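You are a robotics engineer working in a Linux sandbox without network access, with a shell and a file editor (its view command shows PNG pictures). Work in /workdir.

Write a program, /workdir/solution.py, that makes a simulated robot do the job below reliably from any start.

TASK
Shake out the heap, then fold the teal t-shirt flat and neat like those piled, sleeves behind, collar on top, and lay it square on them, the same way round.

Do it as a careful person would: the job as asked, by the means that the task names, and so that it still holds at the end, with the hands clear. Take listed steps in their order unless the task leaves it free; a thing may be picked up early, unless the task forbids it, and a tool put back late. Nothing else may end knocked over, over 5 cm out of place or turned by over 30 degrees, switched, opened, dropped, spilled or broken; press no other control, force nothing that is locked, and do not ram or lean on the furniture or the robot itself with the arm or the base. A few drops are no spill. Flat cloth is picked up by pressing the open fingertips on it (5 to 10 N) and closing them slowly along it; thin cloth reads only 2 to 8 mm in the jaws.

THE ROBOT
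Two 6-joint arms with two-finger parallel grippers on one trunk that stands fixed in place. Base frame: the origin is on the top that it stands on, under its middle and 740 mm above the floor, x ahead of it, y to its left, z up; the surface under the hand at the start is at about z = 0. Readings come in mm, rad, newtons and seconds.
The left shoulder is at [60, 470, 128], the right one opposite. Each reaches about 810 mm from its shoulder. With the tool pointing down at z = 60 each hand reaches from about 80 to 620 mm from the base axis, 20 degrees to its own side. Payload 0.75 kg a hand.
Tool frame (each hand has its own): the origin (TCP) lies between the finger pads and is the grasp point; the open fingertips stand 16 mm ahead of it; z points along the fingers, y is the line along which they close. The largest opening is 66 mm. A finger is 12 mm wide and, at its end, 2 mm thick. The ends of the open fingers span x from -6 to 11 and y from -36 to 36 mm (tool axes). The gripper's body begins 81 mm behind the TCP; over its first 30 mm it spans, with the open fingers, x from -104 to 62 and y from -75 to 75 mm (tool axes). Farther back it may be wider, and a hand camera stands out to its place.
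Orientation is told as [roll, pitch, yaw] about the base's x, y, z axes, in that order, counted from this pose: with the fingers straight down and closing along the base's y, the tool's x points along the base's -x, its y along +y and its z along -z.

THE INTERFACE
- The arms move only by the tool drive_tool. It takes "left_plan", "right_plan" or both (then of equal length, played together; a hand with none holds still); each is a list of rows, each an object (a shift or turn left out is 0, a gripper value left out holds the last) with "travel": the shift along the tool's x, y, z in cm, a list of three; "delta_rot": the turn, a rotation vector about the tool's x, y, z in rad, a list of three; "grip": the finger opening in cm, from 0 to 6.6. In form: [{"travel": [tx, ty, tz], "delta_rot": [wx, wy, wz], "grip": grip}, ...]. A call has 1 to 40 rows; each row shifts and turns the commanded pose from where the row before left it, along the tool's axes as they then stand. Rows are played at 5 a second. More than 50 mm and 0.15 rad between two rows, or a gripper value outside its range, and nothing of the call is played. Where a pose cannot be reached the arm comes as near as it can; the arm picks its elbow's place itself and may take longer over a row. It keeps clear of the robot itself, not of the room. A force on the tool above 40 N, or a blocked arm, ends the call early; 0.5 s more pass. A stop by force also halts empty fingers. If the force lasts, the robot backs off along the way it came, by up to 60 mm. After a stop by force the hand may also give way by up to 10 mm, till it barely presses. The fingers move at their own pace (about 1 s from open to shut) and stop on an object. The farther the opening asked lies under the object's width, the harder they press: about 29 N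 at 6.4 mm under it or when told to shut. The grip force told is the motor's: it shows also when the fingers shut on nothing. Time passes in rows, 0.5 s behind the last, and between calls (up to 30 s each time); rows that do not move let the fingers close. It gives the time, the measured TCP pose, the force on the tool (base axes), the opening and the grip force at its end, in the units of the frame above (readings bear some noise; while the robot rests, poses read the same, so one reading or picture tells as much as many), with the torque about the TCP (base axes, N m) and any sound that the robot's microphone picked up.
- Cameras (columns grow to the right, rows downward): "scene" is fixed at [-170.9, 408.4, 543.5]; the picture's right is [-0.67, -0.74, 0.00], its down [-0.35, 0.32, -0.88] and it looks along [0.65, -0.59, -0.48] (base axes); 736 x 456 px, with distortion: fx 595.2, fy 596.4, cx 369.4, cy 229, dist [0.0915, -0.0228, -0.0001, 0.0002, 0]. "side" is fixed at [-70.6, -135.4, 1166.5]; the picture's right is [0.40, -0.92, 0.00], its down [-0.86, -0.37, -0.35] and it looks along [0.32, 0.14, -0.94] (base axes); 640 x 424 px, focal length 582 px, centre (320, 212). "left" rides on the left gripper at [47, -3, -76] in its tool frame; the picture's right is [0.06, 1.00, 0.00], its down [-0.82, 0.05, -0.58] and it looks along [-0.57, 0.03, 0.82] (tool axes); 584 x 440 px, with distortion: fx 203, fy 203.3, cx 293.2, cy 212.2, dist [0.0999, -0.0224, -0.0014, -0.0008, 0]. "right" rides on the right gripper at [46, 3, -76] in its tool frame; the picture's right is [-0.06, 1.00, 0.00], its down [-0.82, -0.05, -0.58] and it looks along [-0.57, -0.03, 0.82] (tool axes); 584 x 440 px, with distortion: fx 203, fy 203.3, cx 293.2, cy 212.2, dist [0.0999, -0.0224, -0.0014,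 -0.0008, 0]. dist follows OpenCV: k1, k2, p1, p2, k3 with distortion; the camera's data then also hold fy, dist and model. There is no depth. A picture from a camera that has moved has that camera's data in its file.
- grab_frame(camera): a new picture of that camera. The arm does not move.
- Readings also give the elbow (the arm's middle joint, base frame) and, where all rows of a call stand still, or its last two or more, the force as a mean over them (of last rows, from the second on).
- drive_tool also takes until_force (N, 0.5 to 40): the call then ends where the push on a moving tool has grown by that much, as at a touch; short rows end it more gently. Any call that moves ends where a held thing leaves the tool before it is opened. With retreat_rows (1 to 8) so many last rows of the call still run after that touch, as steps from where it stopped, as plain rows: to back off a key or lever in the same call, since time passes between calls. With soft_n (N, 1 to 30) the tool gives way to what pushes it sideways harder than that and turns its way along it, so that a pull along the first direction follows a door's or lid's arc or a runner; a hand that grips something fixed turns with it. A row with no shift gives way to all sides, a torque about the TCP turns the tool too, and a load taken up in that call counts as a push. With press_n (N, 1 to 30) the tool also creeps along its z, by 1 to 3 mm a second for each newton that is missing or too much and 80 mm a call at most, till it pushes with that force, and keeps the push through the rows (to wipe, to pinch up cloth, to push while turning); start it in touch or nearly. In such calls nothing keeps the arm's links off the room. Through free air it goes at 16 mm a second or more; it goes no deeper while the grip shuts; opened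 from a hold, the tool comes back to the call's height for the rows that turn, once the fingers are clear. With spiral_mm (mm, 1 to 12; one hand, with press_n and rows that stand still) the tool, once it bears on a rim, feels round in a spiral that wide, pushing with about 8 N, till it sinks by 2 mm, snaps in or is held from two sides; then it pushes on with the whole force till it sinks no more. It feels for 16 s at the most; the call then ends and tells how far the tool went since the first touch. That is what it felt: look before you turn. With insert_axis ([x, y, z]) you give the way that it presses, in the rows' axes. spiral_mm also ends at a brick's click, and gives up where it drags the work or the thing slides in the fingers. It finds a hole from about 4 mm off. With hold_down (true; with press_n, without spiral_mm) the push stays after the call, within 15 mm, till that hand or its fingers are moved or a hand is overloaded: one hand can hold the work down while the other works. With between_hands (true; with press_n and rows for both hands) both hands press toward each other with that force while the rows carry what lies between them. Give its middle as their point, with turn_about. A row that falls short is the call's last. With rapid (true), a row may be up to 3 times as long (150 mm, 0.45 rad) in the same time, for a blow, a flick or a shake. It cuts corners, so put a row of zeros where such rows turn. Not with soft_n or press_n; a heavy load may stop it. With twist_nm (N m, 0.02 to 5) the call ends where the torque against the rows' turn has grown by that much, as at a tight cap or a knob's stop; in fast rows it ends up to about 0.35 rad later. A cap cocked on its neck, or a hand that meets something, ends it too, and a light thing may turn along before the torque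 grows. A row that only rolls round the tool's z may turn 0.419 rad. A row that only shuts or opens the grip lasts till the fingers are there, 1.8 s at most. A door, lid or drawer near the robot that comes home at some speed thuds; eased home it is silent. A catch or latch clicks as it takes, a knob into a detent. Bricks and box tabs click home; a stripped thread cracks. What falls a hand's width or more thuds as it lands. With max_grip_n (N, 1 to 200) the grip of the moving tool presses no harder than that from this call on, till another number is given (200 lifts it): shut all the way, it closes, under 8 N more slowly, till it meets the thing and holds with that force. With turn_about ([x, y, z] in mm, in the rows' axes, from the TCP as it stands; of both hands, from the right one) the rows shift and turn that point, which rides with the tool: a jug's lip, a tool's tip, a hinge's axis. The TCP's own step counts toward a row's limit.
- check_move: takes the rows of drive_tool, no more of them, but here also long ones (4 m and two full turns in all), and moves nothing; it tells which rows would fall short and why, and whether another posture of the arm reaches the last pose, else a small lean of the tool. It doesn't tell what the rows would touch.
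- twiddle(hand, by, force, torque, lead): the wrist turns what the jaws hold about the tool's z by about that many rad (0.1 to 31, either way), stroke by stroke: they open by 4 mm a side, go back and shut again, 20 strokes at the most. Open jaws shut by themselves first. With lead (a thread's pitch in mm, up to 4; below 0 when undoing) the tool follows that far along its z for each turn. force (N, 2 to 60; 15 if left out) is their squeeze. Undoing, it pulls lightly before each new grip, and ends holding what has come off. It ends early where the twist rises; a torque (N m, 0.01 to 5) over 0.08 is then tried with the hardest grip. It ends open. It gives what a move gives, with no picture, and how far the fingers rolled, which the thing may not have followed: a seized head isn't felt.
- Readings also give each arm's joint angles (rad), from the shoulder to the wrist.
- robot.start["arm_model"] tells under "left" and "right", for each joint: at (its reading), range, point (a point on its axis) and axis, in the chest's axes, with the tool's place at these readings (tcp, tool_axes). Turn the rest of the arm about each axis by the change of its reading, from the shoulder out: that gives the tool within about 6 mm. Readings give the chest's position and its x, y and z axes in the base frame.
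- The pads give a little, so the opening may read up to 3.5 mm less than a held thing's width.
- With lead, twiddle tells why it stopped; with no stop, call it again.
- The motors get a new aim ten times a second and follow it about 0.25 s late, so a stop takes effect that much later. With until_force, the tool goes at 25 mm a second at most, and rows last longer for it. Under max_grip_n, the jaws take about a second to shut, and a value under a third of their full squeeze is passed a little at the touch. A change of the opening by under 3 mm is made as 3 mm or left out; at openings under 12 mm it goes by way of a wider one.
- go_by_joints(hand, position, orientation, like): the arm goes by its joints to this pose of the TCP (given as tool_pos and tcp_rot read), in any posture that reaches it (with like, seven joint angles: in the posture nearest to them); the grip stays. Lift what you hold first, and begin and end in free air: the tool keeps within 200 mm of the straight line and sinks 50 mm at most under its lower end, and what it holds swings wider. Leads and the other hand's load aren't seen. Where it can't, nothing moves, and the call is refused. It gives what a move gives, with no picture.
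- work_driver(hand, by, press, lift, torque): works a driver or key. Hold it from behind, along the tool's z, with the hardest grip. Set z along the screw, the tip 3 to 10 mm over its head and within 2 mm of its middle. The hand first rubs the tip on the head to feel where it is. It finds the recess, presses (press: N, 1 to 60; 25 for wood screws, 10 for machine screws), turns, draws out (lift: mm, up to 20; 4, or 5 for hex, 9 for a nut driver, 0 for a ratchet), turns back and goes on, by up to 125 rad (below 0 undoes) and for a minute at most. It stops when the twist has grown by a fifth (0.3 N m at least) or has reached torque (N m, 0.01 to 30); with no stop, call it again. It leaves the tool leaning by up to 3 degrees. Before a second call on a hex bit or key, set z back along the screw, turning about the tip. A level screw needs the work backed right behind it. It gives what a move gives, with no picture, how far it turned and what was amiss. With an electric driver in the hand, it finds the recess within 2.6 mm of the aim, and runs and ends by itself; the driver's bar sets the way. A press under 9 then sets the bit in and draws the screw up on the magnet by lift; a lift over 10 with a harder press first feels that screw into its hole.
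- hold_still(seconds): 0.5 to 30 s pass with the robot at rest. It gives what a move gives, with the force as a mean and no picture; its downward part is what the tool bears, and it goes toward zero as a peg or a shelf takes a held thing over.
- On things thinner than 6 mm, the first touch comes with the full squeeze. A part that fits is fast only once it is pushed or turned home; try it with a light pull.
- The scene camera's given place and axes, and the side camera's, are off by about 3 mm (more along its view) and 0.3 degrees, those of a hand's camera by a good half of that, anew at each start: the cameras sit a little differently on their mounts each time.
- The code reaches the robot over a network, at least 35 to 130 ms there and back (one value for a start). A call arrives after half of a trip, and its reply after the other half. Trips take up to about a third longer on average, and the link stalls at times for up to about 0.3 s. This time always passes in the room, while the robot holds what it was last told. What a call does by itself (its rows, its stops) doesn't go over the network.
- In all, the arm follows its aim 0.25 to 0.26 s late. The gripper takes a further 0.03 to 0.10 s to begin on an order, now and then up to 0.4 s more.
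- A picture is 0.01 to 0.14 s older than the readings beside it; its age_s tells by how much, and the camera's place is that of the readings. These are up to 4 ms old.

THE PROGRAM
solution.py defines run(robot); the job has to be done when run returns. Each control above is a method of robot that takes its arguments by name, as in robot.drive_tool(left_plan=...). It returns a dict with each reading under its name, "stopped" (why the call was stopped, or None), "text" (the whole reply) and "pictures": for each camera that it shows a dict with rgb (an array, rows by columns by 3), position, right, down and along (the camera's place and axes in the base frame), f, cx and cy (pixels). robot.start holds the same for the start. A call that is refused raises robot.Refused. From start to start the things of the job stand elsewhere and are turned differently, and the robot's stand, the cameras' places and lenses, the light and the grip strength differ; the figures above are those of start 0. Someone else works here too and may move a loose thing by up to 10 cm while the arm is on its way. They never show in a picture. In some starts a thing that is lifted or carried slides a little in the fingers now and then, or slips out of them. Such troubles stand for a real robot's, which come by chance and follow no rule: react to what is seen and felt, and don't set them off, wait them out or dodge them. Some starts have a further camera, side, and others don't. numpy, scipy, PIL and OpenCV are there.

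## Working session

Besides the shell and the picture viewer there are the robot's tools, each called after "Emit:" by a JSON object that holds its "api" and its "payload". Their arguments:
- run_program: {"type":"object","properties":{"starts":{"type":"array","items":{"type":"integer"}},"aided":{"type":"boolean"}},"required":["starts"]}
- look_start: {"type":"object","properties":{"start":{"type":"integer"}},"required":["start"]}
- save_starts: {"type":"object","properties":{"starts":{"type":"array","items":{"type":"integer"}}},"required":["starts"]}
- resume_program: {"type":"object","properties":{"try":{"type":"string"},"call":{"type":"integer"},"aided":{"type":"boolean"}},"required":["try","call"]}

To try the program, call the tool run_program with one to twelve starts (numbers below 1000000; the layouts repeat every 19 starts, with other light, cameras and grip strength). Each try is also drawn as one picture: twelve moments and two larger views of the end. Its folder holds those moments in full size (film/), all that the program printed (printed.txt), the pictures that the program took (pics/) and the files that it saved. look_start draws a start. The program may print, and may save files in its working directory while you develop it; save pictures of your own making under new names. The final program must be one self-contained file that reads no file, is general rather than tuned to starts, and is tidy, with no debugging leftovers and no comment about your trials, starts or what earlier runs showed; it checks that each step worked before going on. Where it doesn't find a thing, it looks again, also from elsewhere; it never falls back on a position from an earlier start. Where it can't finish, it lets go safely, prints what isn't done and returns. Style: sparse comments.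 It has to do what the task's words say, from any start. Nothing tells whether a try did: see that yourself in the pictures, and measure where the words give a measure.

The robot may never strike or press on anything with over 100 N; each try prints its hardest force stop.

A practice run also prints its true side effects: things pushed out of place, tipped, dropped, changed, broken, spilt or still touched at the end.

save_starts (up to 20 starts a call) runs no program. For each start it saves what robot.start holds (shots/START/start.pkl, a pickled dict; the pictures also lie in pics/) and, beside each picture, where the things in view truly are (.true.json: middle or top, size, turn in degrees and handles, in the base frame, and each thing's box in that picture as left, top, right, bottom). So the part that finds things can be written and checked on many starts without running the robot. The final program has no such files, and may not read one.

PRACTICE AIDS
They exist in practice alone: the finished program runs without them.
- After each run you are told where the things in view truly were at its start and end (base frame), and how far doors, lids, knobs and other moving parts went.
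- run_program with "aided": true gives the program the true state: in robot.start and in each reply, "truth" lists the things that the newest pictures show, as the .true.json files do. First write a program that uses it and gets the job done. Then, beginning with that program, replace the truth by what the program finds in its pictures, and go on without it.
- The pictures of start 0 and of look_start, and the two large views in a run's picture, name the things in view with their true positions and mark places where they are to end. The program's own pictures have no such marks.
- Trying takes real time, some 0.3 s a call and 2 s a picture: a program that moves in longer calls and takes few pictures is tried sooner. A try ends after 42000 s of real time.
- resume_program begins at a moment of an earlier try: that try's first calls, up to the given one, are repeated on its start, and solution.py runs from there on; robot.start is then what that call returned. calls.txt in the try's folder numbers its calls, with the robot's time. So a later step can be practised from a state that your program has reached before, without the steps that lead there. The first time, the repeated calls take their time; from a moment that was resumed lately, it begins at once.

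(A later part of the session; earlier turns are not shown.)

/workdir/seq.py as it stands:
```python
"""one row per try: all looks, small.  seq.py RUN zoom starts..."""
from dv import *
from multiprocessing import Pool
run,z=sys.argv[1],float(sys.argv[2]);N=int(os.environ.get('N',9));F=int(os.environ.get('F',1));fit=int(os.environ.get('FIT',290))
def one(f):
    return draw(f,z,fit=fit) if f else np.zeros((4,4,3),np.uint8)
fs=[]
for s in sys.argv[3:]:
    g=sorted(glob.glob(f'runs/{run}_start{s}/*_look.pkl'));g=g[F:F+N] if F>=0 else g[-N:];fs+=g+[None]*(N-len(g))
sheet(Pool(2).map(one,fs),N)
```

```bash
cd /workdir; cat dv.py fake.py fv.py pv.py ce.py st.py lk.py; cp -r src old/src_035; ls runs | tail -20
```

```text
"""dump viewer helpers"""
import pickle,glob,sys,os,importlib.util
import numpy as np,cv2
def lib():
    src=''.join(open(f'/workdir/src/{n}.py').read() for n in ('motion','vision','shapes','job'))
    import types
    m=types.ModuleType('S');exec(compile(src,'S','exec'),m.__dict__);return m
S=lib()
def mk(cls,d):
    if not d: return None
    o=object.__new__(cls);o.__dict__.update(d);return o
def load(f):
    d=pickle.load(open(f,'rb'))
    d['views']=[mk(S.View,dict(v,rgb=np.ascontiguousarray(cv2.imdecode(v['rgb'],1)[...,::-1]))) for v in d['views']]
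    d['pile']=mk(S.Pile,d['pile']);d['station']=mk(S.Frame,d['station'])
    return d
def mosaic(views,h,slant=1.3):
    acc=np.zeros(S.MAP_X.shape+(3,));w=np.zeros(S.MAP_X.shape)
    for v in views:
        p=v.plan(h,slant).astype(float)
        k=(p.max(-1)>0)*(0.02+(S.is_teal(p)|v.is_wood(p))*1.0)*(v.focal[0]/v.position[2])**2
        acc+=p*k[...,None];w+=k
    return (acc/np.maximum(w,1e-9)[...,None]).astype(np.uint8)
class Canvas:
    def __init__(s,img,box=(-150,650,-480,480),z=1.0):
        s.z=z;(u0,v0),(u1,v1)=S.cells([(box[1],box[3]),(box[0],box[2])]).astype(int)
        u0,v0=max(u0,0),max(v0,0);s.o=np.array([u0,v0])
        s.im=cv2.resize(np.ascontiguousarray(img[v0:v1,u0:u1]),None,fx=z,fy=z,interpolation=cv2.INTER_CUBIC);s.sl=(slice(v0,v1),slice(u0,u1))
    def px(s,p): return np.round((S.cells(np.asarray(p)[...,:2])-s.o+.5)*s.z-.5).astype(np.int32)
    def line(s,p,c,closed=True): cv2.polylines(s.im,[s.px(p)],closed,c,1)
    def dot(s,p,c,r=3): cv2.circle(s.im,tuple(int(a) for a in s.px(p)),r,c,-1)
    def mask(s,m,c):
        m=cv2.resize(m[s.sl].astype(np.uint8),s.im.shape[1::-1],interpolation=cv2.INTER_NEAREST)
        cv2.drawContours(s.im,cv2.findContours(m,cv2.RETR_LIST,cv2.CHAIN_APPROX_NONE)[0],-1,c,1)
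    def text(s,t,row=0): cv2.putText(s.im,t,(4,14+14*row),0,.45,(255,255,0),1)
def sheet(ims,cols,out='/workdir/v/a.png'):
    h=max(i.shape[0] for i in ims);w=max(i.shape[1] for i in ims)
    ims=[np.pad(i,((0,h-i.shape[0]+2),(0,w-i.shape[1]+2),(0,0))) for i in ims]
    while len(ims)%cols: ims.append(ims[0]*0)
    cv2.imwrite(out,np.vstack([np.hstack(ims[i:i+cols]) for i in range(0,len(ims),cols)])[...,::-1])
def draw(f,z=1.0,box=(-150,650,-480,480),fit=False):
    d=load(f);h=d['height'];c=Canvas(mosaic(d['views'],h),box,z)
    if 'close' not in f:
        s=S.Sight(d['views'],h,d['pile']);c.mask(s.cloth,(255,0,255))
        if fit and len(s.points):
            m=s.points.mean(0);c=Canvas(mosaic(d['views'],h),(m[0]-fit,m[0]+fit,m[1]-fit,m[1]+fit),z);c.mask(s.cloth,(255,0,255))
    st=os.path.dirname(f)+'/state.pkl'
    if os.path.exists(st) and not fit: c.mask(pickle.load(open(st,'rb'))['table'],(0,0,255))
    if d['pile']: c.line(d['pile'].corners()[[0,2,6,4]],(255,0,0))
    if d['station'] and 'survey' in f: c.line(d['station'].place(S.SHIRT_OUTLINE),(255,255,255))
    c.text(f.split('runs/')[-1][:-4]);return c.im
if __name__=='__main__':
    cols=int(sys.argv[1]);z=float(sys.argv[2]);fit=int(sys.argv[3])
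    fs=[f for a in sys.argv[4:] for f in sorted(glob.glob('/workdir/runs/'+a+'*.pkl')) if 'state' not in f]
    sheet([draw(f,z,fit=fit) for f in fs],cols)
"""dry run of single steps on dumped states with an ideal robot"""
from dv import *
import traceback
class Fake:
    def __init__(s,start): s.start=start;s.job=None
    def drive_tool(s,**k):
        r=dict(s.start,stopped=None,text='')
        for a in s.job.arms:
            tip,ax=a.command
            r[a.name+'_tool_pos']=tip-S.TIP*ax[:,2];r[a.name+'_tcp_rot']=S.Rot.from_matrix(ax@S.FINGERS_DOWN).as_euler('xyz')
            r[a.name+'_opening']=a.grip or 3.;r[a.name+'_wrist_force']=[0,0,12]
        return r
def job_from(f):
    r=Fake(pickle.load(open('/workdir/shots/0/start.pkl','rb')));j=r.job=S.Job(r)
    d=load(f);st=pickle.load(open(os.path.dirname(f)+'/state.pkl','rb'))
    j.pile=d['pile'];j.table=S.depth_inside(st['table']);j.station=d['station'];j.sight=S.Sight(d['views'],d['height'],j.pile)
    j.eyes.glance=lambda arms:d['views']
    return j
if __name__=='__main__':
    np.set_printoptions(precision=1,suppress=True)
    for f in [f for a in sys.argv[1:] for f in sorted(glob.glob('runs/'+a+'*.pkl'))]:
        j=job_from(f);j.plan_station();pg=j.plan_grasps;costs=[]
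        def spy(g): r=pg(g);costs.append(round(r[1]) if r[0] else -1);return r
        j.plan_grasps=spy
        try:
            j.observe();hem=j.find_hem();fr=j.shirt_frame()
            what='flat' if fr else 'hem' if hem else 'spread'
            j.lay_flat(hem) if hem else j.spread()
            print(f[9:-4],what,'ok',costs)
        except S.Setback as e: print(f[9:-4],what,e,costs,[x.name for x in traceback.extract_tb(e.__traceback__)][1:4])
"""fold sequence in the shirt's frame.  fv.py zoom cols run..."""
from dv import *
import re
from multiprocessing import Pool
z=float(sys.argv[1]);cols=int(sys.argv[2])
def nums(t): return [float(x) for x in re.findall(r'-?\d+\.?\d*',t)]
def one(a):
    f,fr,acts=a;d=load(f);m=mosaic([v for v in d['views'] if v.focal[0]<260],d['height'])
    sv=np.stack(np.meshgrid(np.arange(475,-45,-2/z),np.arange(245,-245,-2/z),indexing='ij'),-1)
    im=cv2.remap(m,S.cells(fr.place(sv)).astype(np.float32),None,cv2.INTER_CUBIC)
    px=lambda c:(int((245-c[1])*z/2),int((475-c[0])*z/2))
    for v in (95,-95): cv2.line(im,px((0,v)),px((434,v)),(255,255,0),1)
    for s in (0,434): cv2.line(im,px((s,95)),px((s,-95)),(255,255,0),1)
    for p,q in acts: cv2.arrowedLine(im,px(fr.coords(p)),px(fr.coords(q)),(255,0,0),1,tipLength=.06)
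    cv2.putText(im,f[5:-9],(4,14),0,.45,(255,255,255),1);return im
jobs=[]
for r in sys.argv[3:]:
    last=None;fr=None
    for l in open(f'runs/{r}/log.txt'):
        if l.startswith('  dump') and ' look ' in l:
            last=[f'runs/{r}/{int(l.split()[1]):02d}_look.pkl',fr,[]]
            if fr: jobs.append(last)
        if l.startswith('> fold_sides'):
            n=nums(l.split('Frame')[1]);fr=S.Frame(n[:2],np.radians(n[2]));last[1]=fr
            if not jobs or jobs[-1] is not last: jobs.append(last)
        if l.startswith('> fold_over'): n=np.array(nums(l.split('Frame')[1]));f=S.Frame(n[:2],np.radians(n[2]));last[2].append((f.place(n[4:6]*(1,n[3])),f.place(n[6:8]*(1,n[3]))))
        if l.startswith(('> spread','> lay_flat','> stack')): fr=None
def two(i): return one(jobs[i])
sheet(Pool(2).map(two,range(len(jobs))),cols)
"""packet on table and on pile. pv.py zoom run..."""
from dv import *
from multiprocessing import Pool
z=float(sys.argv[1])
def inframe(m,fr,box,z):
    sv=np.stack(np.meshgrid(np.arange(box[1],box[0],-2/z),np.arange(box[2],-box[2],-2/z),indexing='ij'),-1)
    return cv2.remap(m,S.cells(fr.place(sv)).astype(np.float32),None,cv2.INTER_CUBIC),lambda c:(int((box[2]-c[1])*z/2),int((box[1]-c[0])*z/2))
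def one(r):
    looks=sorted(glob.glob(f'runs/{r}/*_look.pkl'));fin=sorted(glob.glob(f'runs/{r}/*_final.pkl'))
    lines=open(f'runs/{r}/log.txt').read().split('\n');ims=[]
    import re
    for i,l in enumerate(lines):
        if l.startswith('< fold_half'):
            n=[float(x) for x in re.findall(r'-?\d+\.?\d*',l.split('Frame')[1])];fr=S.Frame(n[:2],np.radians(n[2]))
            ds=[int(x.split()[1]) for x in lines[:i] if x.startswith('  dump') and ' look ' in x][-2:]
            ims=[]
            for k,box in zip(ds,((-220,300,130),(-70,290,180))):
                d=load(f'runs/{r}/{k:02d}_look.pkl');zz=z*360/(box[1]-box[0]);im,px=inframe(mosaic([v for v in d['views'] if v.focal[0]<260],d['height']),fr,box,zz)
                cv2.rectangle(im,px((0,94)),px((222,-94)),(255,255,0),1);ims.append(im)
    if fin:
        d=load(fin[-1]);p=d['pile'];fr=S.Frame(p.origin,p.angle+np.pi)
        vs=[v for v in d['views'] if v.focal[0]<260]
        for v in vs[:3]:
            im,px=inframe(v.plan(55,2.5),fr,(-180,180,180),z);cv2.rectangle(im,px((p.length/2,p.width/2)),px((-p.length/2,-p.width/2)),(255,0,0),1)
            cv2.circle(im,px(fr.coords(p.flower)),4,(255,0,0),-1);ims.append(im)
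    if not ims: return None
    h=min(i.shape[0] for i in ims);im=np.ascontiguousarray(np.hstack([i[:h] for i in ims]));cv2.putText(im,r,(4,14),0,.5,(255,255,255),1);return im
rs=[os.path.basename(f) for a in sys.argv[2:] for f in sorted(glob.glob('runs/'+a))]
sheet([i for i in Pool(2).map(one,rs) if i is not None],int(os.environ.get('COLS',1)))
from dv import *
import re
from multiprocessing import Pool
def nums(t): return [float(x) for x in re.findall(r'-?\d+\.?\d*',t)]
rows=np.r_[20:420:30]
def one(r):
    out=[r];fr=None
    for l in open(r+'/log.txt'):
        if l.startswith('> fold_over'):
            n=nums(l.split('Frame')[1]);fr=S.Frame(n[:2],np.radians(n[2]));side=n[3];out.append(f' fold {side:.0f} {n[4:8]}')
        if l.startswith(('> spread','> lay_flat','> fold_half')): fr=None
        if l.startswith('  dump') and fr:
            t=l.split();d=load(f'{r}/{int(t[1]):02d}_{t[2]}.pkl')
            s=S.Sight(d['views'],d['height'],d['pile'],2.5 if t[2]=='hold' else 1.3)
            f=lambda e:' '.join('  .' if np.isnan(x) else f'{x:3.0f}' for x in e)
            out.append(f'   {t[2]} '+f(S.edges(s,fr,side,rows))+'  | '+f(S.edges(s,fr,-side,rows)))
    return '\n'.join(out)
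print(*Pool(2).map(one,[f for a in sys.argv[1:] for f in sorted(glob.glob('runs/'+a))]),sep='\n')
from dv import *
import time
start=pickle.load(open('shots/0/start.pkl','rb'))
class R: pass
r=R();r.start=start
T=pickle.load(open('tables.pkl','rb'));P=pickle.load(open('piles.pkl','rb'))
np.set_printoptions(precision=0,suppress=True)
ims=[]
for k in range(19):
    j=S.Job(r);tm=S.hull(np.array(T[k]));j.table=S.depth_inside(tm);j.pile=S.Pile(P[k][0],P[k][1]-np.pi/2,222,187,36)
    t=time.time();j.plan_station();f=j.station
    o=f.place(S.SHIRT_OUTLINE)
    print(k,f.origin,'%.0f'%np.degrees(f.angle),'awk %.0f'%j.awkwardness(f),'edge %.0f'%S.sample(j.table,o).min(),'pile %.0f'%S.sample(S.depth_inside(~j.pile.footprint()),o).min(),
      'short',[round(a.distance(f.place((424,143*a.side)))-a.reach(445)) for a in j.arms],'half',[round(a.distance(f.place((360,70*a.side)))) for a in j.arms],'%.1fs'%(time.time()-t))
    c=Canvas(np.dstack([tm*90+j.open_top()*60]*3).astype(np.uint8),(-300,700,-600,600),0.55);c.line(o,(255,255,255));c.dot(j.pile.flower,(255,255,0));c.text(str(k));ims.append(c.im)
sheet(ims,5)
import re,sys,glob,numpy as np
for r in sorted(glob.glob('runs/'+sys.argv[1]+'_start*')):
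    cur=None
    for l in open(r+'/log.txt'):
        if l.startswith(('> spread','> lay_flat','> turn_over')):
            if cur: print(r[5:],*cur)
            cur=[l.split()[1]]
        if l.startswith('  go') and cur is not None:
            m=re.findall(r'\| [lr] \[(.*?)\] e \[(.*?)\] F \[(.*?)\]',l)
            if len(m)==2:
                (a,ea,fa),(b,eb,fb)=[[np.array(x.split(),float) for x in y] for y in m]
                if a[2] in(440,485):
                    h=np.linalg.norm(a-b)/2;u=(a-b)/2/h;cur.append(f'{h:.0f}:{h-np.linalg.norm(a+ea-b-eb)/2:.1f}/{(fb-fa)@u/2:.0f}')
    print(r[5:],*cur)
027_start38
028_start38
029_start38
030_start38
031_start38
032_start38
033_start38
034_start38
035_start57
035_start58
035_start59
035_start60
035_start61
035_start62
035_start63
035_start67
035_start69
035_start70
035_start72
035_start75
```

```bash
cd /workdir; K=1 python fin.py 1.25 5 '035_start*'
```

```text
035_start58 c9 f4 l11 r30 fl 13 6 z65 pile 224x189
035_start59 c22 f6 l5 r7 fl 14 -7 z67 pile 223x188
035_start62 c22 f-2 l34 r10 fl 18 -0 z67 pile 221x186
035_start69 c21 f-5 l15 r10 fl 18 -1 z67 pile 222x189
035_start75 c23 f-4 l17 r11 fl 28 11 z76 pile 223x189
```

View /workdir/v/a.png

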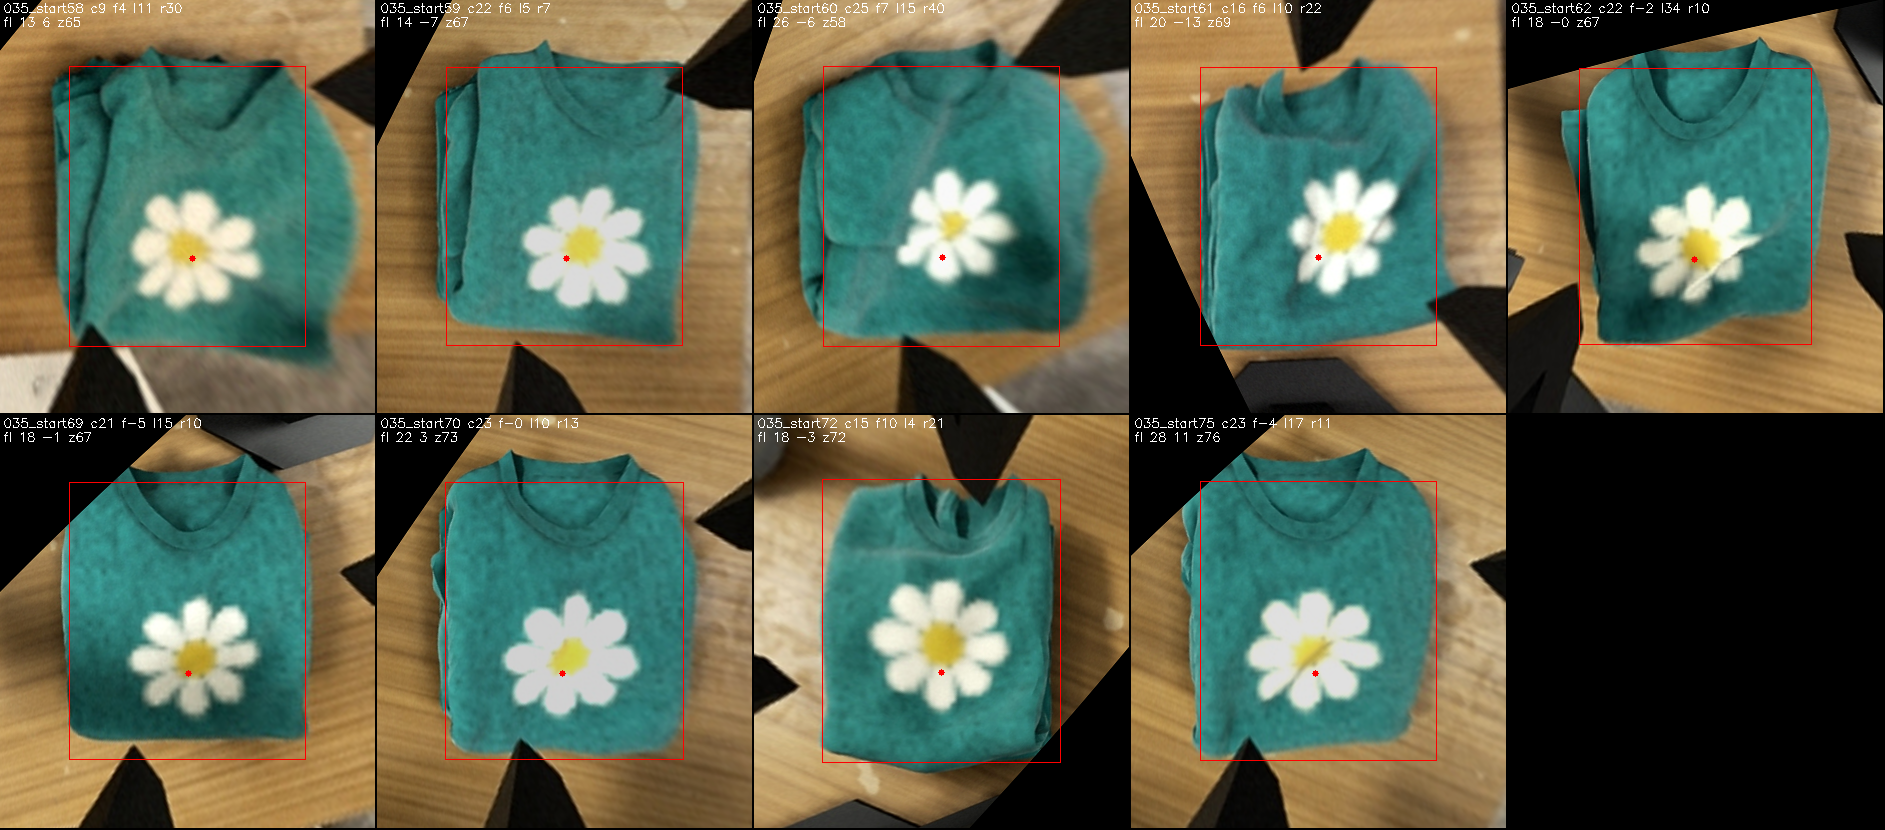

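```bash
cd /workdir; python fv.py 0.7 11 035_start58 035_start60 035_start62 035_start69 035_start70 035_start75; python ce.py '035_start58' '035_start60' '035_start69' '035_start70'
```

```text
runs/035_start58
 fold 1 [315.0, 207.9, 315.0, 1.6]
   hold 125 125 123 119 115 111 107 105 105 103 101  97  93  85  | 155 159 157 157 157 157 159 161 163 219 237   .   .   .
   hold 119 117 113 109 105  99  95  93  93  91  91  89  81  77  | 155 159 157 157 159 157 159 161 163 219 237   .   .   .
   look 123 125 123 119 115 111 107 101  97  97  95  93  91  85  | 155 159 157 159 159 159 161 161 163 219 237   .   .   .
 fold 1 [12.1, 113.1, 14.0, 63.1]
   hold   .   .  97 101 105 109 111 107 103 101 101  95  87  79  | 143 143 143 147 147 149 153 157 203 227 237 219   .   .
   hold   .   .  93  99 101 107 109 107 103 101 101  95  87  81  | 143 143 143 147 147 149 153 157 203 227 237 219 173  89
   look  95 105 109 113 113 113 111 107 105 103 101  97  93  85  | 143 145 145 147 149 151 153 157 203 225 239 223   .   .
 fold -1 [315.0, 234.6, 315.0, -25.0]
   hold 113 111 111 109 107 105 101 101 101 101 101 103  95   .  |  65  73  81  87  89  91  91  87  85  85   .   .   .   .
   hold 103 103 101  99  99  97  97  95  93  93  95  97  93   .  |  65  75  81  89  91  93  93  89  87  85  81   .   .   .
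   look 109 109 107 107 105 103 101  99  97  95  95  97  93   .  |  69  83  91  95  97  99  99  97  95  93  91  91  87  77
 fold -1 [14.3, 97.4, 14.0, 47.4]
   hold  69  71  73  79   .   .   .  95  95  95  95  95  89   .  |   .   .   .   .  93  93  95  93  91  91  91  89  85  75
   look  93  97  99  99  99 101 101  99  97  97  97  97  91   .  |  65  81  87  93  97  97  99  97  95  93  91  91  89  79
runs/035_start60
 fold 1 [315.0, 200.3, 315.0, 9.9]
   hold 119 117 117 111 109 105 101  99 105 101 101 103   .   .  | 159 159 159 161 161 165 167 169 193 201 161   .   .   .
   hold 117 115 111 107 103  99  95  91  93  89  89  89   .   .  | 159 159 159 161 163 165 167 169 195 203 163   .   .   .
   look 121 121 119 115 111 107 101  97  93  91  89  87   .   .  | 159 159 159 161 163 167 167 171 197 205 163  93   .   .
 fold 1 [17.3, 109.6, 14.0, 59.6]
   hold   .  85   .  93  99  99  97 101  97  91  87  83   .   .  | 149 151 155 157 161 165 169 181 205 205 161  93   .   .
   look  93  99 103 103 105 103 101  97  95  91  91  87   .   .  | 151 153 155 159 161 165 169 187 207 205 157  97   .   .
 fold -1 [315.0, 174.9, 315.0, 35.3]
   hold 139 141 137 133 131 127 123 121 129 137 141 137   .   .  |  85  87  91  93  93  93  89  89   .  83  89   .   .   .
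   hold 127 125 121 121 119 115 111 107 115 123 125 121   .   .  |  85  87  91  93  93  93  91  91  85   .   .   .   .   .
   hold 123 123 117 115 109 103  97  93  93 101 101  97   .   .  |  85  89  95  99 101 101 105 105 105   .   .   .   .   .
   look 129 125 121 119 113 107 101  93  97 101 101  97   .   .  |  91 101 105 107 109 113 115 117 121 125 125 125   .   .
 fold -1 [4.1, 118.6, 14.0, 68.6]
   hold  91  99 105   .   .   . 119 115 123 129 129 127   .   .  |  73  79  83  85  87  89  89   .  91  91  93  91   .   .
   hold  77  85  93  97   .   . 115 115 123 129 129 127   .   .  |   .   .  83  85  87  89  89  91  91  91  93  91  61   .
   look  73  85  95 101 107 111 113 115 123 129 131 127   .   .  |  83  89  91  93  95  95  97  95  97  97  95  95  77   .
 fold -1 [311.0, 125.8, 311.0, 64.4]
   look  71  81  91  99 105 107 105 105 105 103  99  97   .   .  |  93  95  95  95  95  91  91  89  85  83  83  79  71   .
runs/035_start69
 fold 1 [315.0, 199.8, 315.0, 5.5]
   hold  93 141 129 115 105  93  87  85  89  91  91  91  87  81  | 153 157 155 155 155 157 159 157 157 197 201 207 123  87
   hold  85 141 127 113 103  91  83  83  87  91  91  87  85  81  | 153 157 155 155 155 157 159 157 157 197 201 207 125  87
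   look  85 147 135 121 109  99  89  89  89  91  91  89  87  83  | 157 157 155 157 157 159 159 159 157 197 201 209 131  91
 fold 1 [44.0, 134.3, 14.0, 51.1]
   hold  87   .   .   .  91  89  89  85  89  89  89  89  87  83  | 147 151 153 151 153 155 155 155 155 195 199 205 121  85
   look  95  95  95  93  93  93  93  91  91  91  91  89  89  83  | 149 151 151 153 155 157 157 155 155 195 201 207 129  91
 fold -1 [315.0, 189.0, 315.0, 16.4]
   hold 121 123 119 115 111 105 101  97  93  97 113 127 105  81  |  73  77  79  81  85  85  85  85  85  87  87  91  83   .
   hold  85 119 113 109 101  95  87  81  73  77  91  91  81  63  |  71  77  81  85  91  93  97 101 101 103 111 107 101   .
   hold   . 121 115 105  97  87  79  69  59  61  75   .  65  51  |  69  77  83  89  97 101 105 111 115 121 127 125   .   .
   look  39 129 119 111 101  89  79  67  51  41  39  39  37   .  |  71  81  87  95 105 115 123 133 141 147 155 159 163 155
 fold -1 [24.8, 106.1, 14.0, 56.1]
   hold   .   .   .   .  93  95  99  99  99 103 113 115 121 103  |  65  77  73  75  79  81  83  83  83  81  81  79  77  69
   look  85  87  91  95  99  99 101 101 101 105 113 115 119 105  |  69  71  77  77  81  81  85  85  87  85  85  83  77  73
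 fold -1 [370.2, 109.6, 370.2, 59.6]
   look  73  79  85  91  95  99 101 103 101 101  97  91  87  85  |  81  87  89  91  91  91  91  89  89  85  83  77  73  65
runs/035_start70
 fold 1 [315.0, 202.6, 315.0, 8.2]
   hold 113 115 115   . 113 109 109 107 109 111 113 115 101  95  | 155 157 155 153 155 157 157 157 159 211   .   .   .   .
   hold   .   .   .   .   .  93  89  89  95  95  95  99  89   .  | 155 157 155 155 155 157 157 157 159 211   .   .   .   .
   hold   .   .   .  91  91  89  85  85  91  91  89  91  85   .  | 155 157 155 155 155 157 157 157 159 211   .   .   .   .
   look 103 101 101  97  95  93  89  89  89  87  87  89  85  83  | 155 157 157 157 157 157 157 159 159 211   .   .   .   .
 fold -1 [315.0, 191.1, 315.0, 19.7]
   hold  39 143 173 161 143 127 113  99  89  93  95  93  91   .  |   .   .  77  79  83  83  83  85  83   .   .   .   .   .
   hold  31 137 173 161 141 125 111  97  87  91  95  95  91   .  |   .   .   .  79  85  85  83  83  83   .   .   .   .   .
   look  31 137 175 163 145 129 115  97  91  91  93  93  91   .  |  69  81  85  87  87  89  87  87  89  89  89  91  91   .
 fold -1 [66.9, 154.0, 14.0, 36.8]
   hold  85  81  77   .   .   .   .  89  89  91  95  95  97   .  |   .   .  83  87  89  89  87  89  87  87  85  83  79  75
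   look  87  83  77  75  81  85  89  91  91  95  97  99 101   .  |  79  91  93  91  91  93  89  89  89  89  87  83  81  77
```

View /workdir/v/a.png

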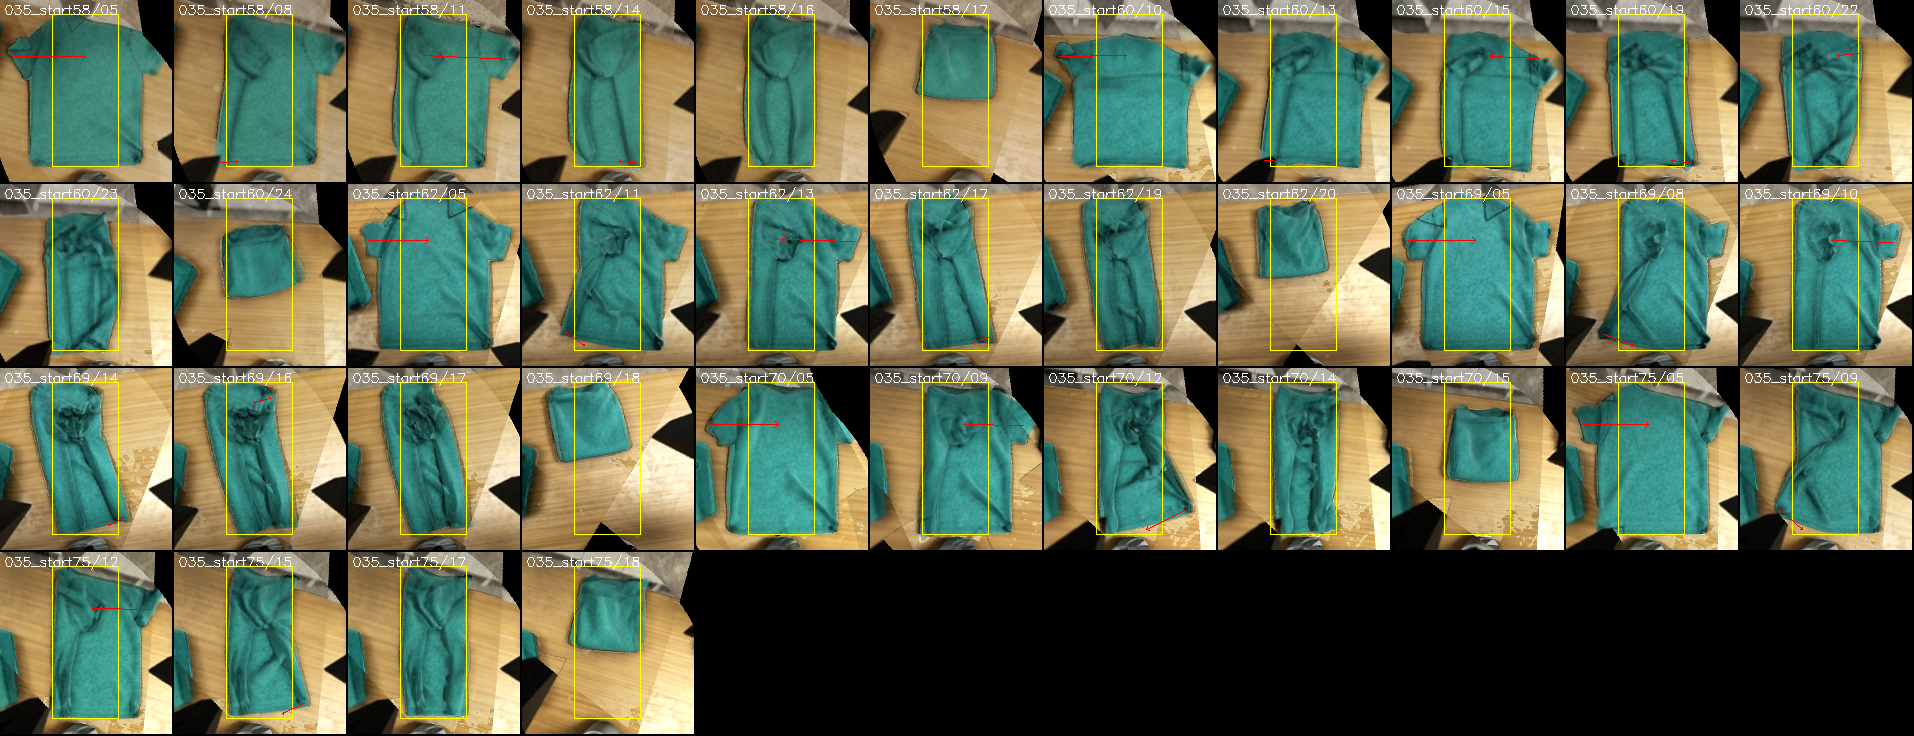

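```bash
cd /workdir; ls old; grep -n "def fold_side" -A14 old/*/job.py old/*.py 2>/dev/null | cut -c1-170 | head -60; grep -n "SETBACK\|TEXT" runs/035_start67/log.txt | cut -c1-330 | head -20
```

```text
dbg.py
motion.py
src_017
src_018
src_021
src_024
src_034
src_035
vision.py
old/src_017/job.py:411:    def fold_sides(self, frame):
old/src_017/job.py-412-        """Fold both sides with their sleeves on to the back; returns the frame of the strip."""
old/src_017/job.py-413-        half = self.pile.width / 2 + 3
old/src_017/job.py-414-        coords = frame.coords(self.sight.points)
old/src_017/job.py-415-        folded = []
old/src_017/job.py-416-        for side in (1, -1):
old/src_017/job.py-417-            folded.append(side)
old/src_017/job.py-418-            upper = coords[(coords[:, 0] > 240) & (sample(self.table, frame.place(coords)) > 8)]
old/src_017/job.py-419-            tip = extreme(upper, (0.15, side)) - (0, 8 * side)
old/src_017/job.py-420-            if tip[1] * side < 170:
old/src_017/job.py-421-                raise Setback("a sleeve is not spread")
old/src_017/job.py-422-            end = (tip[0] + 4, side * (2 * half + 14) - tip[1])
old/src_017/job.py-423-            self.fold_over(frame.place(tip), frame.place(end), 95, 10 + 4 * len(folded))
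old/src_017/job.py-424-            frame, coords = self.refit(frame, folded)
old/src_017/job.py-425-            corner = extreme(coords[coords[:, 0] < 130], (-0.4, side))
--
old/src_018/job.py:463:    def fold_side(self, frame, side):
old/src_018/job.py-464-        """Fold a side on to the back: first by its sleeve, then by whatever still sticks out."""
old/src_018/job.py-465-        half = self.pile.width / 2 + 2
old/src_018/job.py-466-        coords = frame.coords(self.sight.points)
old/src_018/job.py-467-        edge = side * borders(coords, 306, 324)[int(side > 0)] - 8
old/src_018/job.py-468-        self.fold_over(frame.place((315, side * edge)), frame.place((315, side * (2 * half + 20 - edge))), 95, 14)
old/src_018/job.py-469-        for _ in range(3):
old/src_018/job.py-470-            coords = self.look_along(frame) * (1, side)
old/src_018/job.py-471-            out = coords[coords[:, 1] > half + 15]
old/src_018/job.py-472-            if len(out) < 15:
old/src_018/job.py-473-                return
old/src_018/job.py-474-            if out[:, 0].min() < 110:
old/src_018/job.py-475-                start, end = extreme(out, (-0.6, 1)) + (5, -7), np.array([10, 2 * half - 140])
old/src_018/job.py-476-            else:
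old/src_018/job.py-477-                start = extreme(out, (0, 1)) - (0, 6)
--
old/src_018/job.py:482:    def fold_sides(self, frame):
old/src_018/job.py-483-        """Fold both sides with their sleeves on to the back; returns the frame of the strip."""
old/src_018/job.py-484-        self.fold_side(frame, 1)
old/src_018/job.py-485-        frame, _ = fit_outline(self.sight.depth, BODY_OUTLINE[(BODY_OUTLINE < (240, 30)).all(1)], [frame])
old/src_018/job.py-486-        self.fold_side(frame, -1)
old/src_018/job.py-487-        coords = frame.coords(self.sight.points)
old/src_018/job.py-488-        low, high = (frame.place((s, borders(coords, s - 50, s + 50).mean())) for s in (80, 330))
old/src_018/job.py-489-        strip = Frame(low, bearing(high - low))
old/src_018/job.py-490-        hem = borders(strip.coords(self.sight.points)[:, ::-1], -70, 70)[0]
old/src_018/job.py-491-        return Frame(strip.place((hem, 0)), strip.angle)
old/src_018/job.py-492-
old/src_018/job.py-493-    def fold_half(self, strip):
old/src_018/job.py-494-        """Fold the hem up to the collar; returns the packet's frame, from the middle of its fold to the collar."""
old/src_018/job.py-495-        coords = strip.coords(self.sight.points)
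old/src_018/job.py-496-        edges = borders(coords, 15, 50)
--
old/src_021/job.py:498:    def fold_side(self, frame, side):
old/src_021/job.py-499-        """Fold a side on to the back: first by its sleeve, then by whatever still sticks out."""
old/src_021/job.py-500-        half = self.pile.width / 2
old/src_021/job.py-501-        for _ in range(6):
old/src_021/job.py-502-            coords = frame.coords(self.sight.points) * (1, side)
old/src_021/job.py-503-            sleeve, out = borders(coords, 306, 324)[1], coords[coords[:, 1] > half + 24]
old/src_021/job.py-504-            if len(out) < 15:
old/src_021/job.py-505-                return
old/src_021/job.py-506-            if sleeve > half + 55:
old/src_021/job.py-507-                start = np.array([315, sleeve - 8])
old/src_021/job.py-508-                while start[1] > 150 and not self.pinchable(frame.place(start * (1, side))):
old/src_021/job.py-509-                    start[1] -= 4
222:  SETBACK pinch a hand has no cloth
229:  TEXT 184 9 rows left hand out of reach, approached as far as the arm can: row 1 (row 1: the arm can't take that pose from this posture; short by 38.0 mm and 0.052 rad)
230:  TEXT 185 8 rows left hand out of reach, approached as far as the arm can: row 1 (row 1: the arm can't take that pose from this posture; short by 39.0 mm and 0.07 rad)
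231:  TEXT 186 8 rows left hand out of reach, approached as far as the arm can: row 1 (row 1: the arm can't take that pose from this posture; short by 41.0 mm and 0.07 rad)
232:  TEXT 187 7 rows left hand out of reach, approached as far as the arm can: row 1 (row 1: the arm can't take that pose from this posture; short by 42.0 mm and 0.07 rad)
237:  SETBACK observe out of reach, approached as far as the arm can: row 1 (row 1: the arm can't take that pose from this posture
242:  TEXT 189 8 rows left hand out of reach, approached as far as the arm can: row 1 (row 1: the arm can't take that pose from this posture; short by 39.0 mm and 0.035 rad)
426:  TEXT 355 16 rows stopped in row 10 (left hand): the held thing left the tool; the commanded pose is now the measured one
```

```bash
cd /workdir; grep -h "TEXT" runs/03[45]_*/log.txt runs/02[0-4]_*/log.txt | sed -E 's/^ *TEXT [0-9]+ [0-9]+ rows//; s/[0-9.]+/N/g' | cut -c1-200 | sort | uniq -c | sort -rn | head -20; grep -n "> fold_sides" runs/035_*/log.txt | cut -c1-120
```

```text
    125  stops so far: N
     17  right hand out of reach, approached as far as the arm can: row N (row N: the arm would meet the robot's body; short by N mm and N rad)
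     14  left hand out of reach, approached as far as the arm can: row N (row N: the arm would meet the robot's body; short by N mm and N rad)
      5  left hand out of reach, approached as far as the arm can: row N (row N: the arm can't take that pose from this posture; short by N mm and N rad)
      4  stopped in row N (left hand): the held thing left the tool; the commanded pose is now the measured one
      3  left joints allow a turn about the tool's z of: [N, -N] right joints allow a turn about the tool's z of: [N, -N]
      3  left hand out of reach, approached as far as the arm can: row N (row N: the arm is stretched; short by N mm and N rad)
      2  left hand out of reach, approached as far as the arm can: row N (row N: joint N at its end (N is at the shoulder); short by N mm and N rad)
      1  stops so far: N stopped in row N (left hand): the arm was blocked (arm near the robot's body); the commanded pose is now the measured one
      1  stopped in row N (left hand): the arm was blocked (hand on the robot's body); the commanded pose is now the measured one
      1  right hand out of reach, approached as far as the arm can: row N (row N: the arm would meet the robot's body; short by N mm and N rad) stops so far: N
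      1  right hand out of reach, approached as far as the arm can: row N (row N: the arm is stretched; short by N mm and N rad) left joints allow a turn about the tool's z of: [N, -N] right joints allow a tu
      1  right hand out of reach, approached as far as the arm can: row N (row N: the arm can't take that pose from this posture; short by N mm and N rad)
      1  left hand out of reach, approached as far as the arm can: row N (row N: joint N at its end (N is at the shoulder); short by N mm and N rad) left joints allow a turn about the tool's z of: [N, -N] rig
runs/035_start58/log.txt:86:> fold_sides call 79 [Frame([66.2 -8.5],-29.4)]
runs/035_start59/log.txt:88:> fold_sides call 81 [Frame([ 63.8 -10.8],-27.4)]
runs/035_start60/log.txt:241:> fold_sides call 199 [Frame([ 84.6 -21.4],-42.1)]
runs/035_start61/log.txt:138:> fold_sides call 121 [Frame([ 81.6 -31. ],-3.6)]
runs/035_start62/log.txt:86:> fold_sides call 79 [Frame([ 55.9 -10.5],-3.8)]
runs/035_start63/log.txt:114:> fold_sides call 98 [Frame([ 28.  -37.5],-31.8)]
runs/035_start67/log.txt:85:> fold_sides call 78 [Frame([ 77.5 -25.9],-2.2)]
runs/035_start69/log.txt:85:> fold_sides call 78 [Frame([58.8  6.7],-8.1)]
runs/035_start70/log.txt:89:> fold_sides call 88 [Frame([ 48.7 -31.4],-37.3)]
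runs/035_start72/log.txt:138:> fold_sides call 121 [Frame([ 66.9 -39.9],-1.2)]
runs/035_start75/log.txt:88:> fold_sides call 81 [Frame([ 45.8 -43.8],-28.4)]
```

```bash
cd /workdir; sed -n 190,246p runs/035_start67/log.txt | cut -c1-230; grep -v "^ *$" runs/035_start67/calls.txt | sed -n 180,186p | cut -c1-600
```

```text
< crease_excess -11.87
  dump 17 hold calls 161
  reg 48(6,3.2) -
  go 162 t196 real 1575  | r [ 93. -61. 127.] e [-0. -2. -9.] F [ 1.  2. -6.] o 28.1
> observe call 162 [[296.8 -18.7], 5.00]
  go 163 t199 real 1577  | l [210. 161. 360.] e [ 0. -2. -2.] F [ -2.   8. -10.] o 65.9 | r [ 204. -196.  360.] e [-3. -2. -6.] F [-1.  2. -3.] o 66.0
< observe Sight(75048,white 0)
  dump 18 look calls 166
< fold_side Frame([ 77.6 -37.5],4.5)
< fold_sides Frame([ 77.6 -37.5],4.5)
> both_can_stack call 166 [Frame([267.  -22.6],4.5)]
< both_can_stack False
> strip_frame call 166 [Frame([ 77.6 -37.5],4.5)]
< strip_frame Frame([ 84.4 -28.7],2.1)
> fold_half call 166 [Frame([ 84.4 -28.7],2.1), 220.41]
< plan_grasps [{left:{yaw:-1.53, lean:[ 0. -1.], grip:45}}, 41.59]
< plan_grasps [{right:{yaw:1.61, lean:[-0.   0.5], grip:45}}, 0.73]
> pinch call 166 [{left:G([83.7 29.3],2,sp 0.0), right:G([ 91.9 -94.1],2,sp 0.0)}]
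< plan_grasps [{left:{yaw:-1.53, lean:[ 0. -1.], grip:45}, right:{yaw:1.61, lean:[-0.   0.5], grip:45}}, 42.32]
  reg 184(9,4.2) 102(5,2.3)
  go 167 t203 real 1583  | l [ 84.  29. 135.] e [ 4. -2.  2.] F [ 1. -0.  6.] o 44.9 | r [ 92. -94. 135.] e [ 1. -1.  4.] F [1. 0. 6.] o 45.0
  reg - -
  go 171 t205 real 1586  | l [84. 29. 40.] e [ 1. -3.  5.] F [-2. -2.  5.] o 44.9 | r [ 92. -94.  40.] e [1. 1. 5.] F [-0.  2.  5.] o 45.0
  go 172 t206 real 1596  | l [84. 29.  4.] e [ 1. -7. 16.] F [ 1.  6. 20.] o 45.0 | r [ 92. -94.   4.] e [3. 3. 7.] F [ 2. -2.  6.] o 44.9
  go 173 t207 real 1606  | r [ 92. -94.   1.] e [3. 4. 9.] F [ 1. -4. 12.] o 45.0
  go 174 t210 real 1645  | r [ 92. -94.   1.] e [5. 4. 9.] F [ 2. -3. 10.] o 1.8
  go 175 t210 real 1659  | l [84. 29. 60.] e [ 1.  4. -8.] F [-1. -1. -8.] o 44.9
  go 176 t211 real 1672  | l [91. 30. 40.] e [ 2. -1.  4.] F [ 1. -0.  5.] o 44.9
  go 177 t212 real 1689  | l [91. 30.  4.] e [ 2. -7. 17.] F [ 0.  3. 17.] o 45.0
  go 178 t213 real 1703  | l [91. 30. 60.] e [ 0.  5. -9.] F [-1.  2. -8.] o 44.9
  go 179 t214 real 1714  | l [98. 31. 40.] e [-1. -1.  4.] F [-1. -2.  4.] o 44.9
  go 180 t215 real 1730  | l [98. 31.  4.] e [ 1. -4. 16.] F [-1. 10. 19.] o 44.9
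  SETBACK pinch a hand has no cloth
PRINT a hand has no cloth
> recover call 180 []
  go 181 t217 real 1750  | l [98. 31.  4.] e [ 1. -5. 16.] F [-1.  9. 19.] o 44.9 | r [ 92. -94.   1.] e [-1.  5.  9.] F [-0. -3.  9.] o 39.5
  go 182 t218 real 1768  | l [ 98.  31. 140.] e [ 2.  7. -8.] F [ 1.  1. -8.] o 44.9
  go 183 t220 real 1782  | r [ 92. -94. 140.] e [ 0. -1. -6.] F [ 0.  0. -7.] o 39.8
> observe call 183 [[296.9 -20.2], 5.00]
  TEXT 184 9 rows left hand out of reach, approached as far as the arm can: row 1 (row 1: the arm can't take that pose from this posture; short by 38.0 mm and 0.052 rad)
  TEXT 185 8 rows left hand out of reach, approached as far as the arm can: row 1 (row 1: the arm can't take that pose from this posture; short by 39.0 mm and 0.07 rad)
  TEXT 186 8 rows left hand out of reach, approached as far as the arm can: row 1 (row 1: the arm can't take that pose from this posture; short by 41.0 mm and 0.07 rad)
  TEXT 187 7 rows left hand out of reach, approached as far as the arm can: row 1 (row 1: the arm can't take that pose from this posture; short by 42.0 mm and 0.07 rad)
  go 187 t224 real 1785  | l [101.  42. 139.] e [0. 0. 0.] F [ 3. -1. -6.] o 65.9 | r [ 148. -149.  248.] e [0. 0. 0.] F [-0.  2. -6.] o 65.8
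  go 187 t224 real 1785  | l [101.  42. 139.] e [0. 0. 0.] F [ 3. -1. -6.] o 65.9 | r [ 148. -149.  248.] e [0. 0. 0.] F [-0.  2. -6.] o 65.8
  go 187 t224 real 1785  | l [101.  42. 139.] e [0. 0. 0.] F [ 3. -1. -6.] o 65.9 | r [ 148. -149.  248.] e [0. 0. 0.] F [-0.  2. -6.] o 65.8
  go 187 t224 real 1785  | l [101.  42. 139.] e [0. 0. 0.] F [ 3. -1. -6.] o 65.9 | r [ 148. -149.  248.] e [0. 0. 0.] F [-0.  2. -6.] o 65.8
  SETBACK observe out of reach, approached as far as the arm can: row 1 (row 1: the arm can't take that pose from this posture
PRINT out of reach, approached as far as the arm can: row 1 (row 1: the arm can't take that pose from this posture
> recover call 187 []
  go 188 t225 real 1786  | l [101.  42. 139.] e [ 4.  3. -4.] F [ 3.  0. -6.] o 65.9 | r [ 148. -149.  248.] e [0. 2. 5.] F [3. 9. 5.] o 65.8
> observe call 188 []
  TEXT 189 8 rows left hand out of reach, approached as far as the arm can: row 1 (row 1: the arm can't take that pose from this posture; short by 39.0 mm and 0.035 rad)
  go 190 t228 real 1788  | l [211. 160. 360.] e [-1.  4.  8.] F [ -3.   6. -11.] o 65.9 | r [ 205. -197.  360.] e [-1. -3.  6.] F [ -4.  -4. -11.] o 65.8
  go 190 t228 real 1788  | l [211. 160. 360.] e [-1.  4.  8.] F [ -3.   6. -11.] o 65.9 | r [ 205. -197.  360.] e [-1. -3.  6.] F [ -4.  -4. -11.] o 65.8
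< observe Sight(74908,white 0)
  dump 19 look calls 193
180 215.3 s drive_tool
181 216.9 s drive_tool
182 218.2 s drive_tool
183 219.6 s drive_tool
184 220.6 s drive_tool
185 221.8 s drive_tool
186 222.6 s drive_tool
```

```bash
cd /workdir; grep -c . runs/035_start67/log.txt; N=9 F=-1 FIT=330 python seq.py 035 0.62 57 67 63; cp v/a.png v/b.png; N=9 F=0 FIT=330 python seq.py 035 0.62 60 61 72 58; for s in 57 67 60; do grep -E "^> (spread|lay_flat|pull_out|turn_over|lay_from|pinch)|SETBACK|dump.*look" runs/035_start$s/log.txt | cut -c1-130 | tail -42; echo; done
```

```text
440
  dump 3 look calls 37
> spread call 37 []
> pinch call 37 [{left:G([295. 144.],161,sp 0.1), right:G([218.6 -75.4],161,sp 0.1)}]
  SETBACK spread stopped in row 13 (left hand): the held thing left the tool
> lay_from call 48 [right]
  dump 4 look calls 56
> spread call 56 []
> pinch call 56 [{left:G([305.9 166.4],161,sp 0.1), right:G([ 198.5 -154.4],161,sp 0.1)}]
  dump 5 look calls 84
> spread call 84 []
> pinch call 84 [{left:G([270.  130.3],153,sp 0.2), right:G([  99.2 -200.1],153,sp 0.2)}]
  SETBACK spread stopped in row 4 (left hand): the held thing left the tool
> lay_from call 97 [right]
  dump 6 look calls 109
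> spread call 109 []
> pinch call 109 [{left:G([218.9 225.8],-178,sp -0.3), right:G([ 230.3 -162.5],-178,sp -0.3)}]
  dump 7 look calls 142
> spread call 142 []
> pinch call 142 [{left:G([247.9 181.4],159,sp 0.1), right:G([  95.3 -207.6],159,sp 0.1)}]
  dump 8 look calls 167
> spread call 167 []
> pinch call 167 [{left:G([258.   40.4],146,sp 0.3), right:G([  75.6 -228.1],146,sp 0.3)}]
  dump 9 look calls 192
> lay_flat call 192 [{left:G([158.4 215.7],-55,sp 0.0), right:G([123.4 -99.1],35,sp 0.0)}]
> pinch call 192 [{left:G([158.4 215.7],-55,sp -0.1), right:G([123.4 -99.1],35,sp -0.1)}]
  dump 10 look calls 211
> lay_flat call 211 [{left:G([124.2 149.5],-60,sp 0.0), right:G([412.1  67.2],-150,sp 0.0)}]
> pinch call 211 [{left:G([124.2 149.5],-60,sp -1.5), right:G([412.1  67.2],-150,sp -1.5)}]
  dump 11 look calls 232
> turn_over call 232 [{left:G([ 98.2 134.9],-55,sp 0.0), right:G([  47.7 -149.9],35,sp 0.0)}]
> pinch call 232 [{left:G([ 98.2 134.9],-55,sp 0.8), right:G([  47.7 -149.9],35,sp 0.8)}]
  dump 12 look calls 251
> lay_flat call 251 [{left:G([403.5  45.5],-135,sp 0.0), right:G([108.6  21.9],-45,sp 0.0)}]
> pinch call 251 [{left:G([403.5  45.5],-135,sp 1.2), right:G([108.6  21.9],-45,sp 1.2)}]

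  dump 3 look calls 37
> spread call 37 []
> pinch call 37 [{left:G([210.6 128.1],-160,sp -0.4), right:G([290.7 -89.1],-160,sp -0.4)}]
  dump 4 look calls 60
> lay_flat call 60 [{left:G([339.7 121.8],-137,sp 0.0), right:G([ 336.8 -171.9],133,sp 0.0)}]
> pinch call 60 [{left:G([339.7 121.8],-137,sp -0.0), right:G([ 336.8 -171.9],133,sp -0.0)}]
  dump 5 look calls 78
> pinch call 78 [{left:G([400.  162.1],-92,sp 0.2)}]
  dump 9 look calls 102
> pinch call 102 [{left:G([142.5 102.2],-125,sp 0.1)}]
  dump 11 look calls 119
> pinch call 119 [{right:G([ 384.  -223.8],87,sp -0.2)}]
  dump 16 look calls 148
> pinch call 148 [{right:G([ 140.9 -160.2],122,sp -0.2)}]
  dump 18 look calls 166
> pinch call 166 [{left:G([83.7 29.3],2,sp 0.0), right:G([ 91.9 -94.1],2,sp 0.0)}]
  SETBACK pinch a hand has no cloth
  SETBACK observe out of reach, approached as far as the arm can: row 1 (row 1: the arm can't take that pose from this posture
  dump 19 look calls 193
> spread call 193 []
> pinch call 193 [{left:G([ 104.  -123.5],-86,sp -1.7), right:G([473.3 -99.3],-86,sp -1.7)}]
  dump 20 look calls 216
> spread call 216 []
> pinch call 216 [{left:G([133.  183.6],169,sp 0.1), right:G([  59.3 -210.3],169,sp 0.1)}]
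  dump 21 look calls 243
> spread call 243 []
> pinch call 243 [{left:G([330.8  91. ],151,sp 0.5), right:G([ 145.6 -249.6],151,sp 0.5)}]
  dump 22 look calls 270
> spread call 270 []
> pinch call 270 [{left:G([374.4  89.5],148,sp 0.5), right:G([ 171. -240.],148,sp 0.5)}]
  dump 23 look calls 297
> spread call 297 []
> pinch call 297 [{left:G([ 76.3 172. ],-180,sp -0.1), right:G([  77.8 -225.9],-180,sp -0.1)}]
  dump 24 look calls 324
> spread call 324 []
> pinch call 324 [{left:G([121.8 196.5],172,sp 0.1), right:G([  66.  -225.7],172,sp 0.1)}]

  dump 3 look calls 37
> spread call 37 []
> pinch call 37 [{left:G([274.9  18.1],166,sp -0.5), right:G([ 218.5 -200.8],166,sp -0.5)}]
  dump 4 look calls 60
> spread call 60 []
> pinch call 60 [{left:G([226.2 150.8],147,sp -0.2), right:G([  48.1 -121.5],147,sp -0.2)}]
  SETBACK pinch a hand has no cloth
  dump 5 look calls 84
> spread call 84 []
> pinch call 84 [{left:G([232.3 148.9],-170,sp -0.9), right:G([ 293.9 -216. ],-170,sp -0.9)}]
  SETBACK pinch a hand has no cloth
  dump 6 look calls 113
> spread call 113 []
> pinch call 113 [{left:G([223.3 131.6],-171,sp -0.9), right:G([ 284.4 -236. ],-171,sp -0.9)}]
  dump 7 look calls 137
> spread call 137 []
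> pinch call 137 [{left:G([210.8 141.3],-170,sp -0.9), right:G([ 283.2 -270.3],-170,sp -0.9)}]
  dump 8 look calls 165
> lay_flat call 165 [{left:G([ 436.6 -112.4],-178,sp 0.0), right:G([ 227.1 -320.7],92,sp 0.0)}]
> pinch call 165 [{left:G([ 436.6 -112.4],-178,sp 0.0), right:G([ 227.1 -320.7],92,sp 0.0)}]
  dump 9 look calls 182
> lay_flat call 182 [{left:G([203.   72.9],-91,sp 0.0), right:G([  -6.3 -130.1],-1,sp 0.0)}]
> pinch call 182 [{left:G([203.   72.9],-91,sp 0.0), right:G([  -6.3 -130.1],-1,sp 0.0)}]
  dump 10 look calls 199
> pinch call 199 [{right:G([452.6 -84.1],-132,sp 0.0)}]
  dump 13 look calls 218
> pinch call 218 [{left:G([172.   49.2],-136,sp 0.1)}]
  dump 15 look calls 233
> pinch call 233 [{right:G([ 195.3 -358. ],46,sp -0.0)}]
  dump 19 look calls 257
> pinch call 257 [{right:G([  21.2 -107.3],40,sp 0.1)}]
  dump 22 look calls 276
> pinch call 276 [{right:G([ 260.  -306.3],53,sp -0.0)}]
  dump 23 look calls 290
> pinch call 290 [{left:G([133.5  36. ],-40,sp 0.0), right:G([ 58.3 -55.2],-40,sp 0.0)}]
  dump 24 look calls 311
> pinch call 317 [{left:G([237.1 -88.7],-37,sp -0.6), right:G([ 168.1 -182. ],-37,sp -0.6)}]
```

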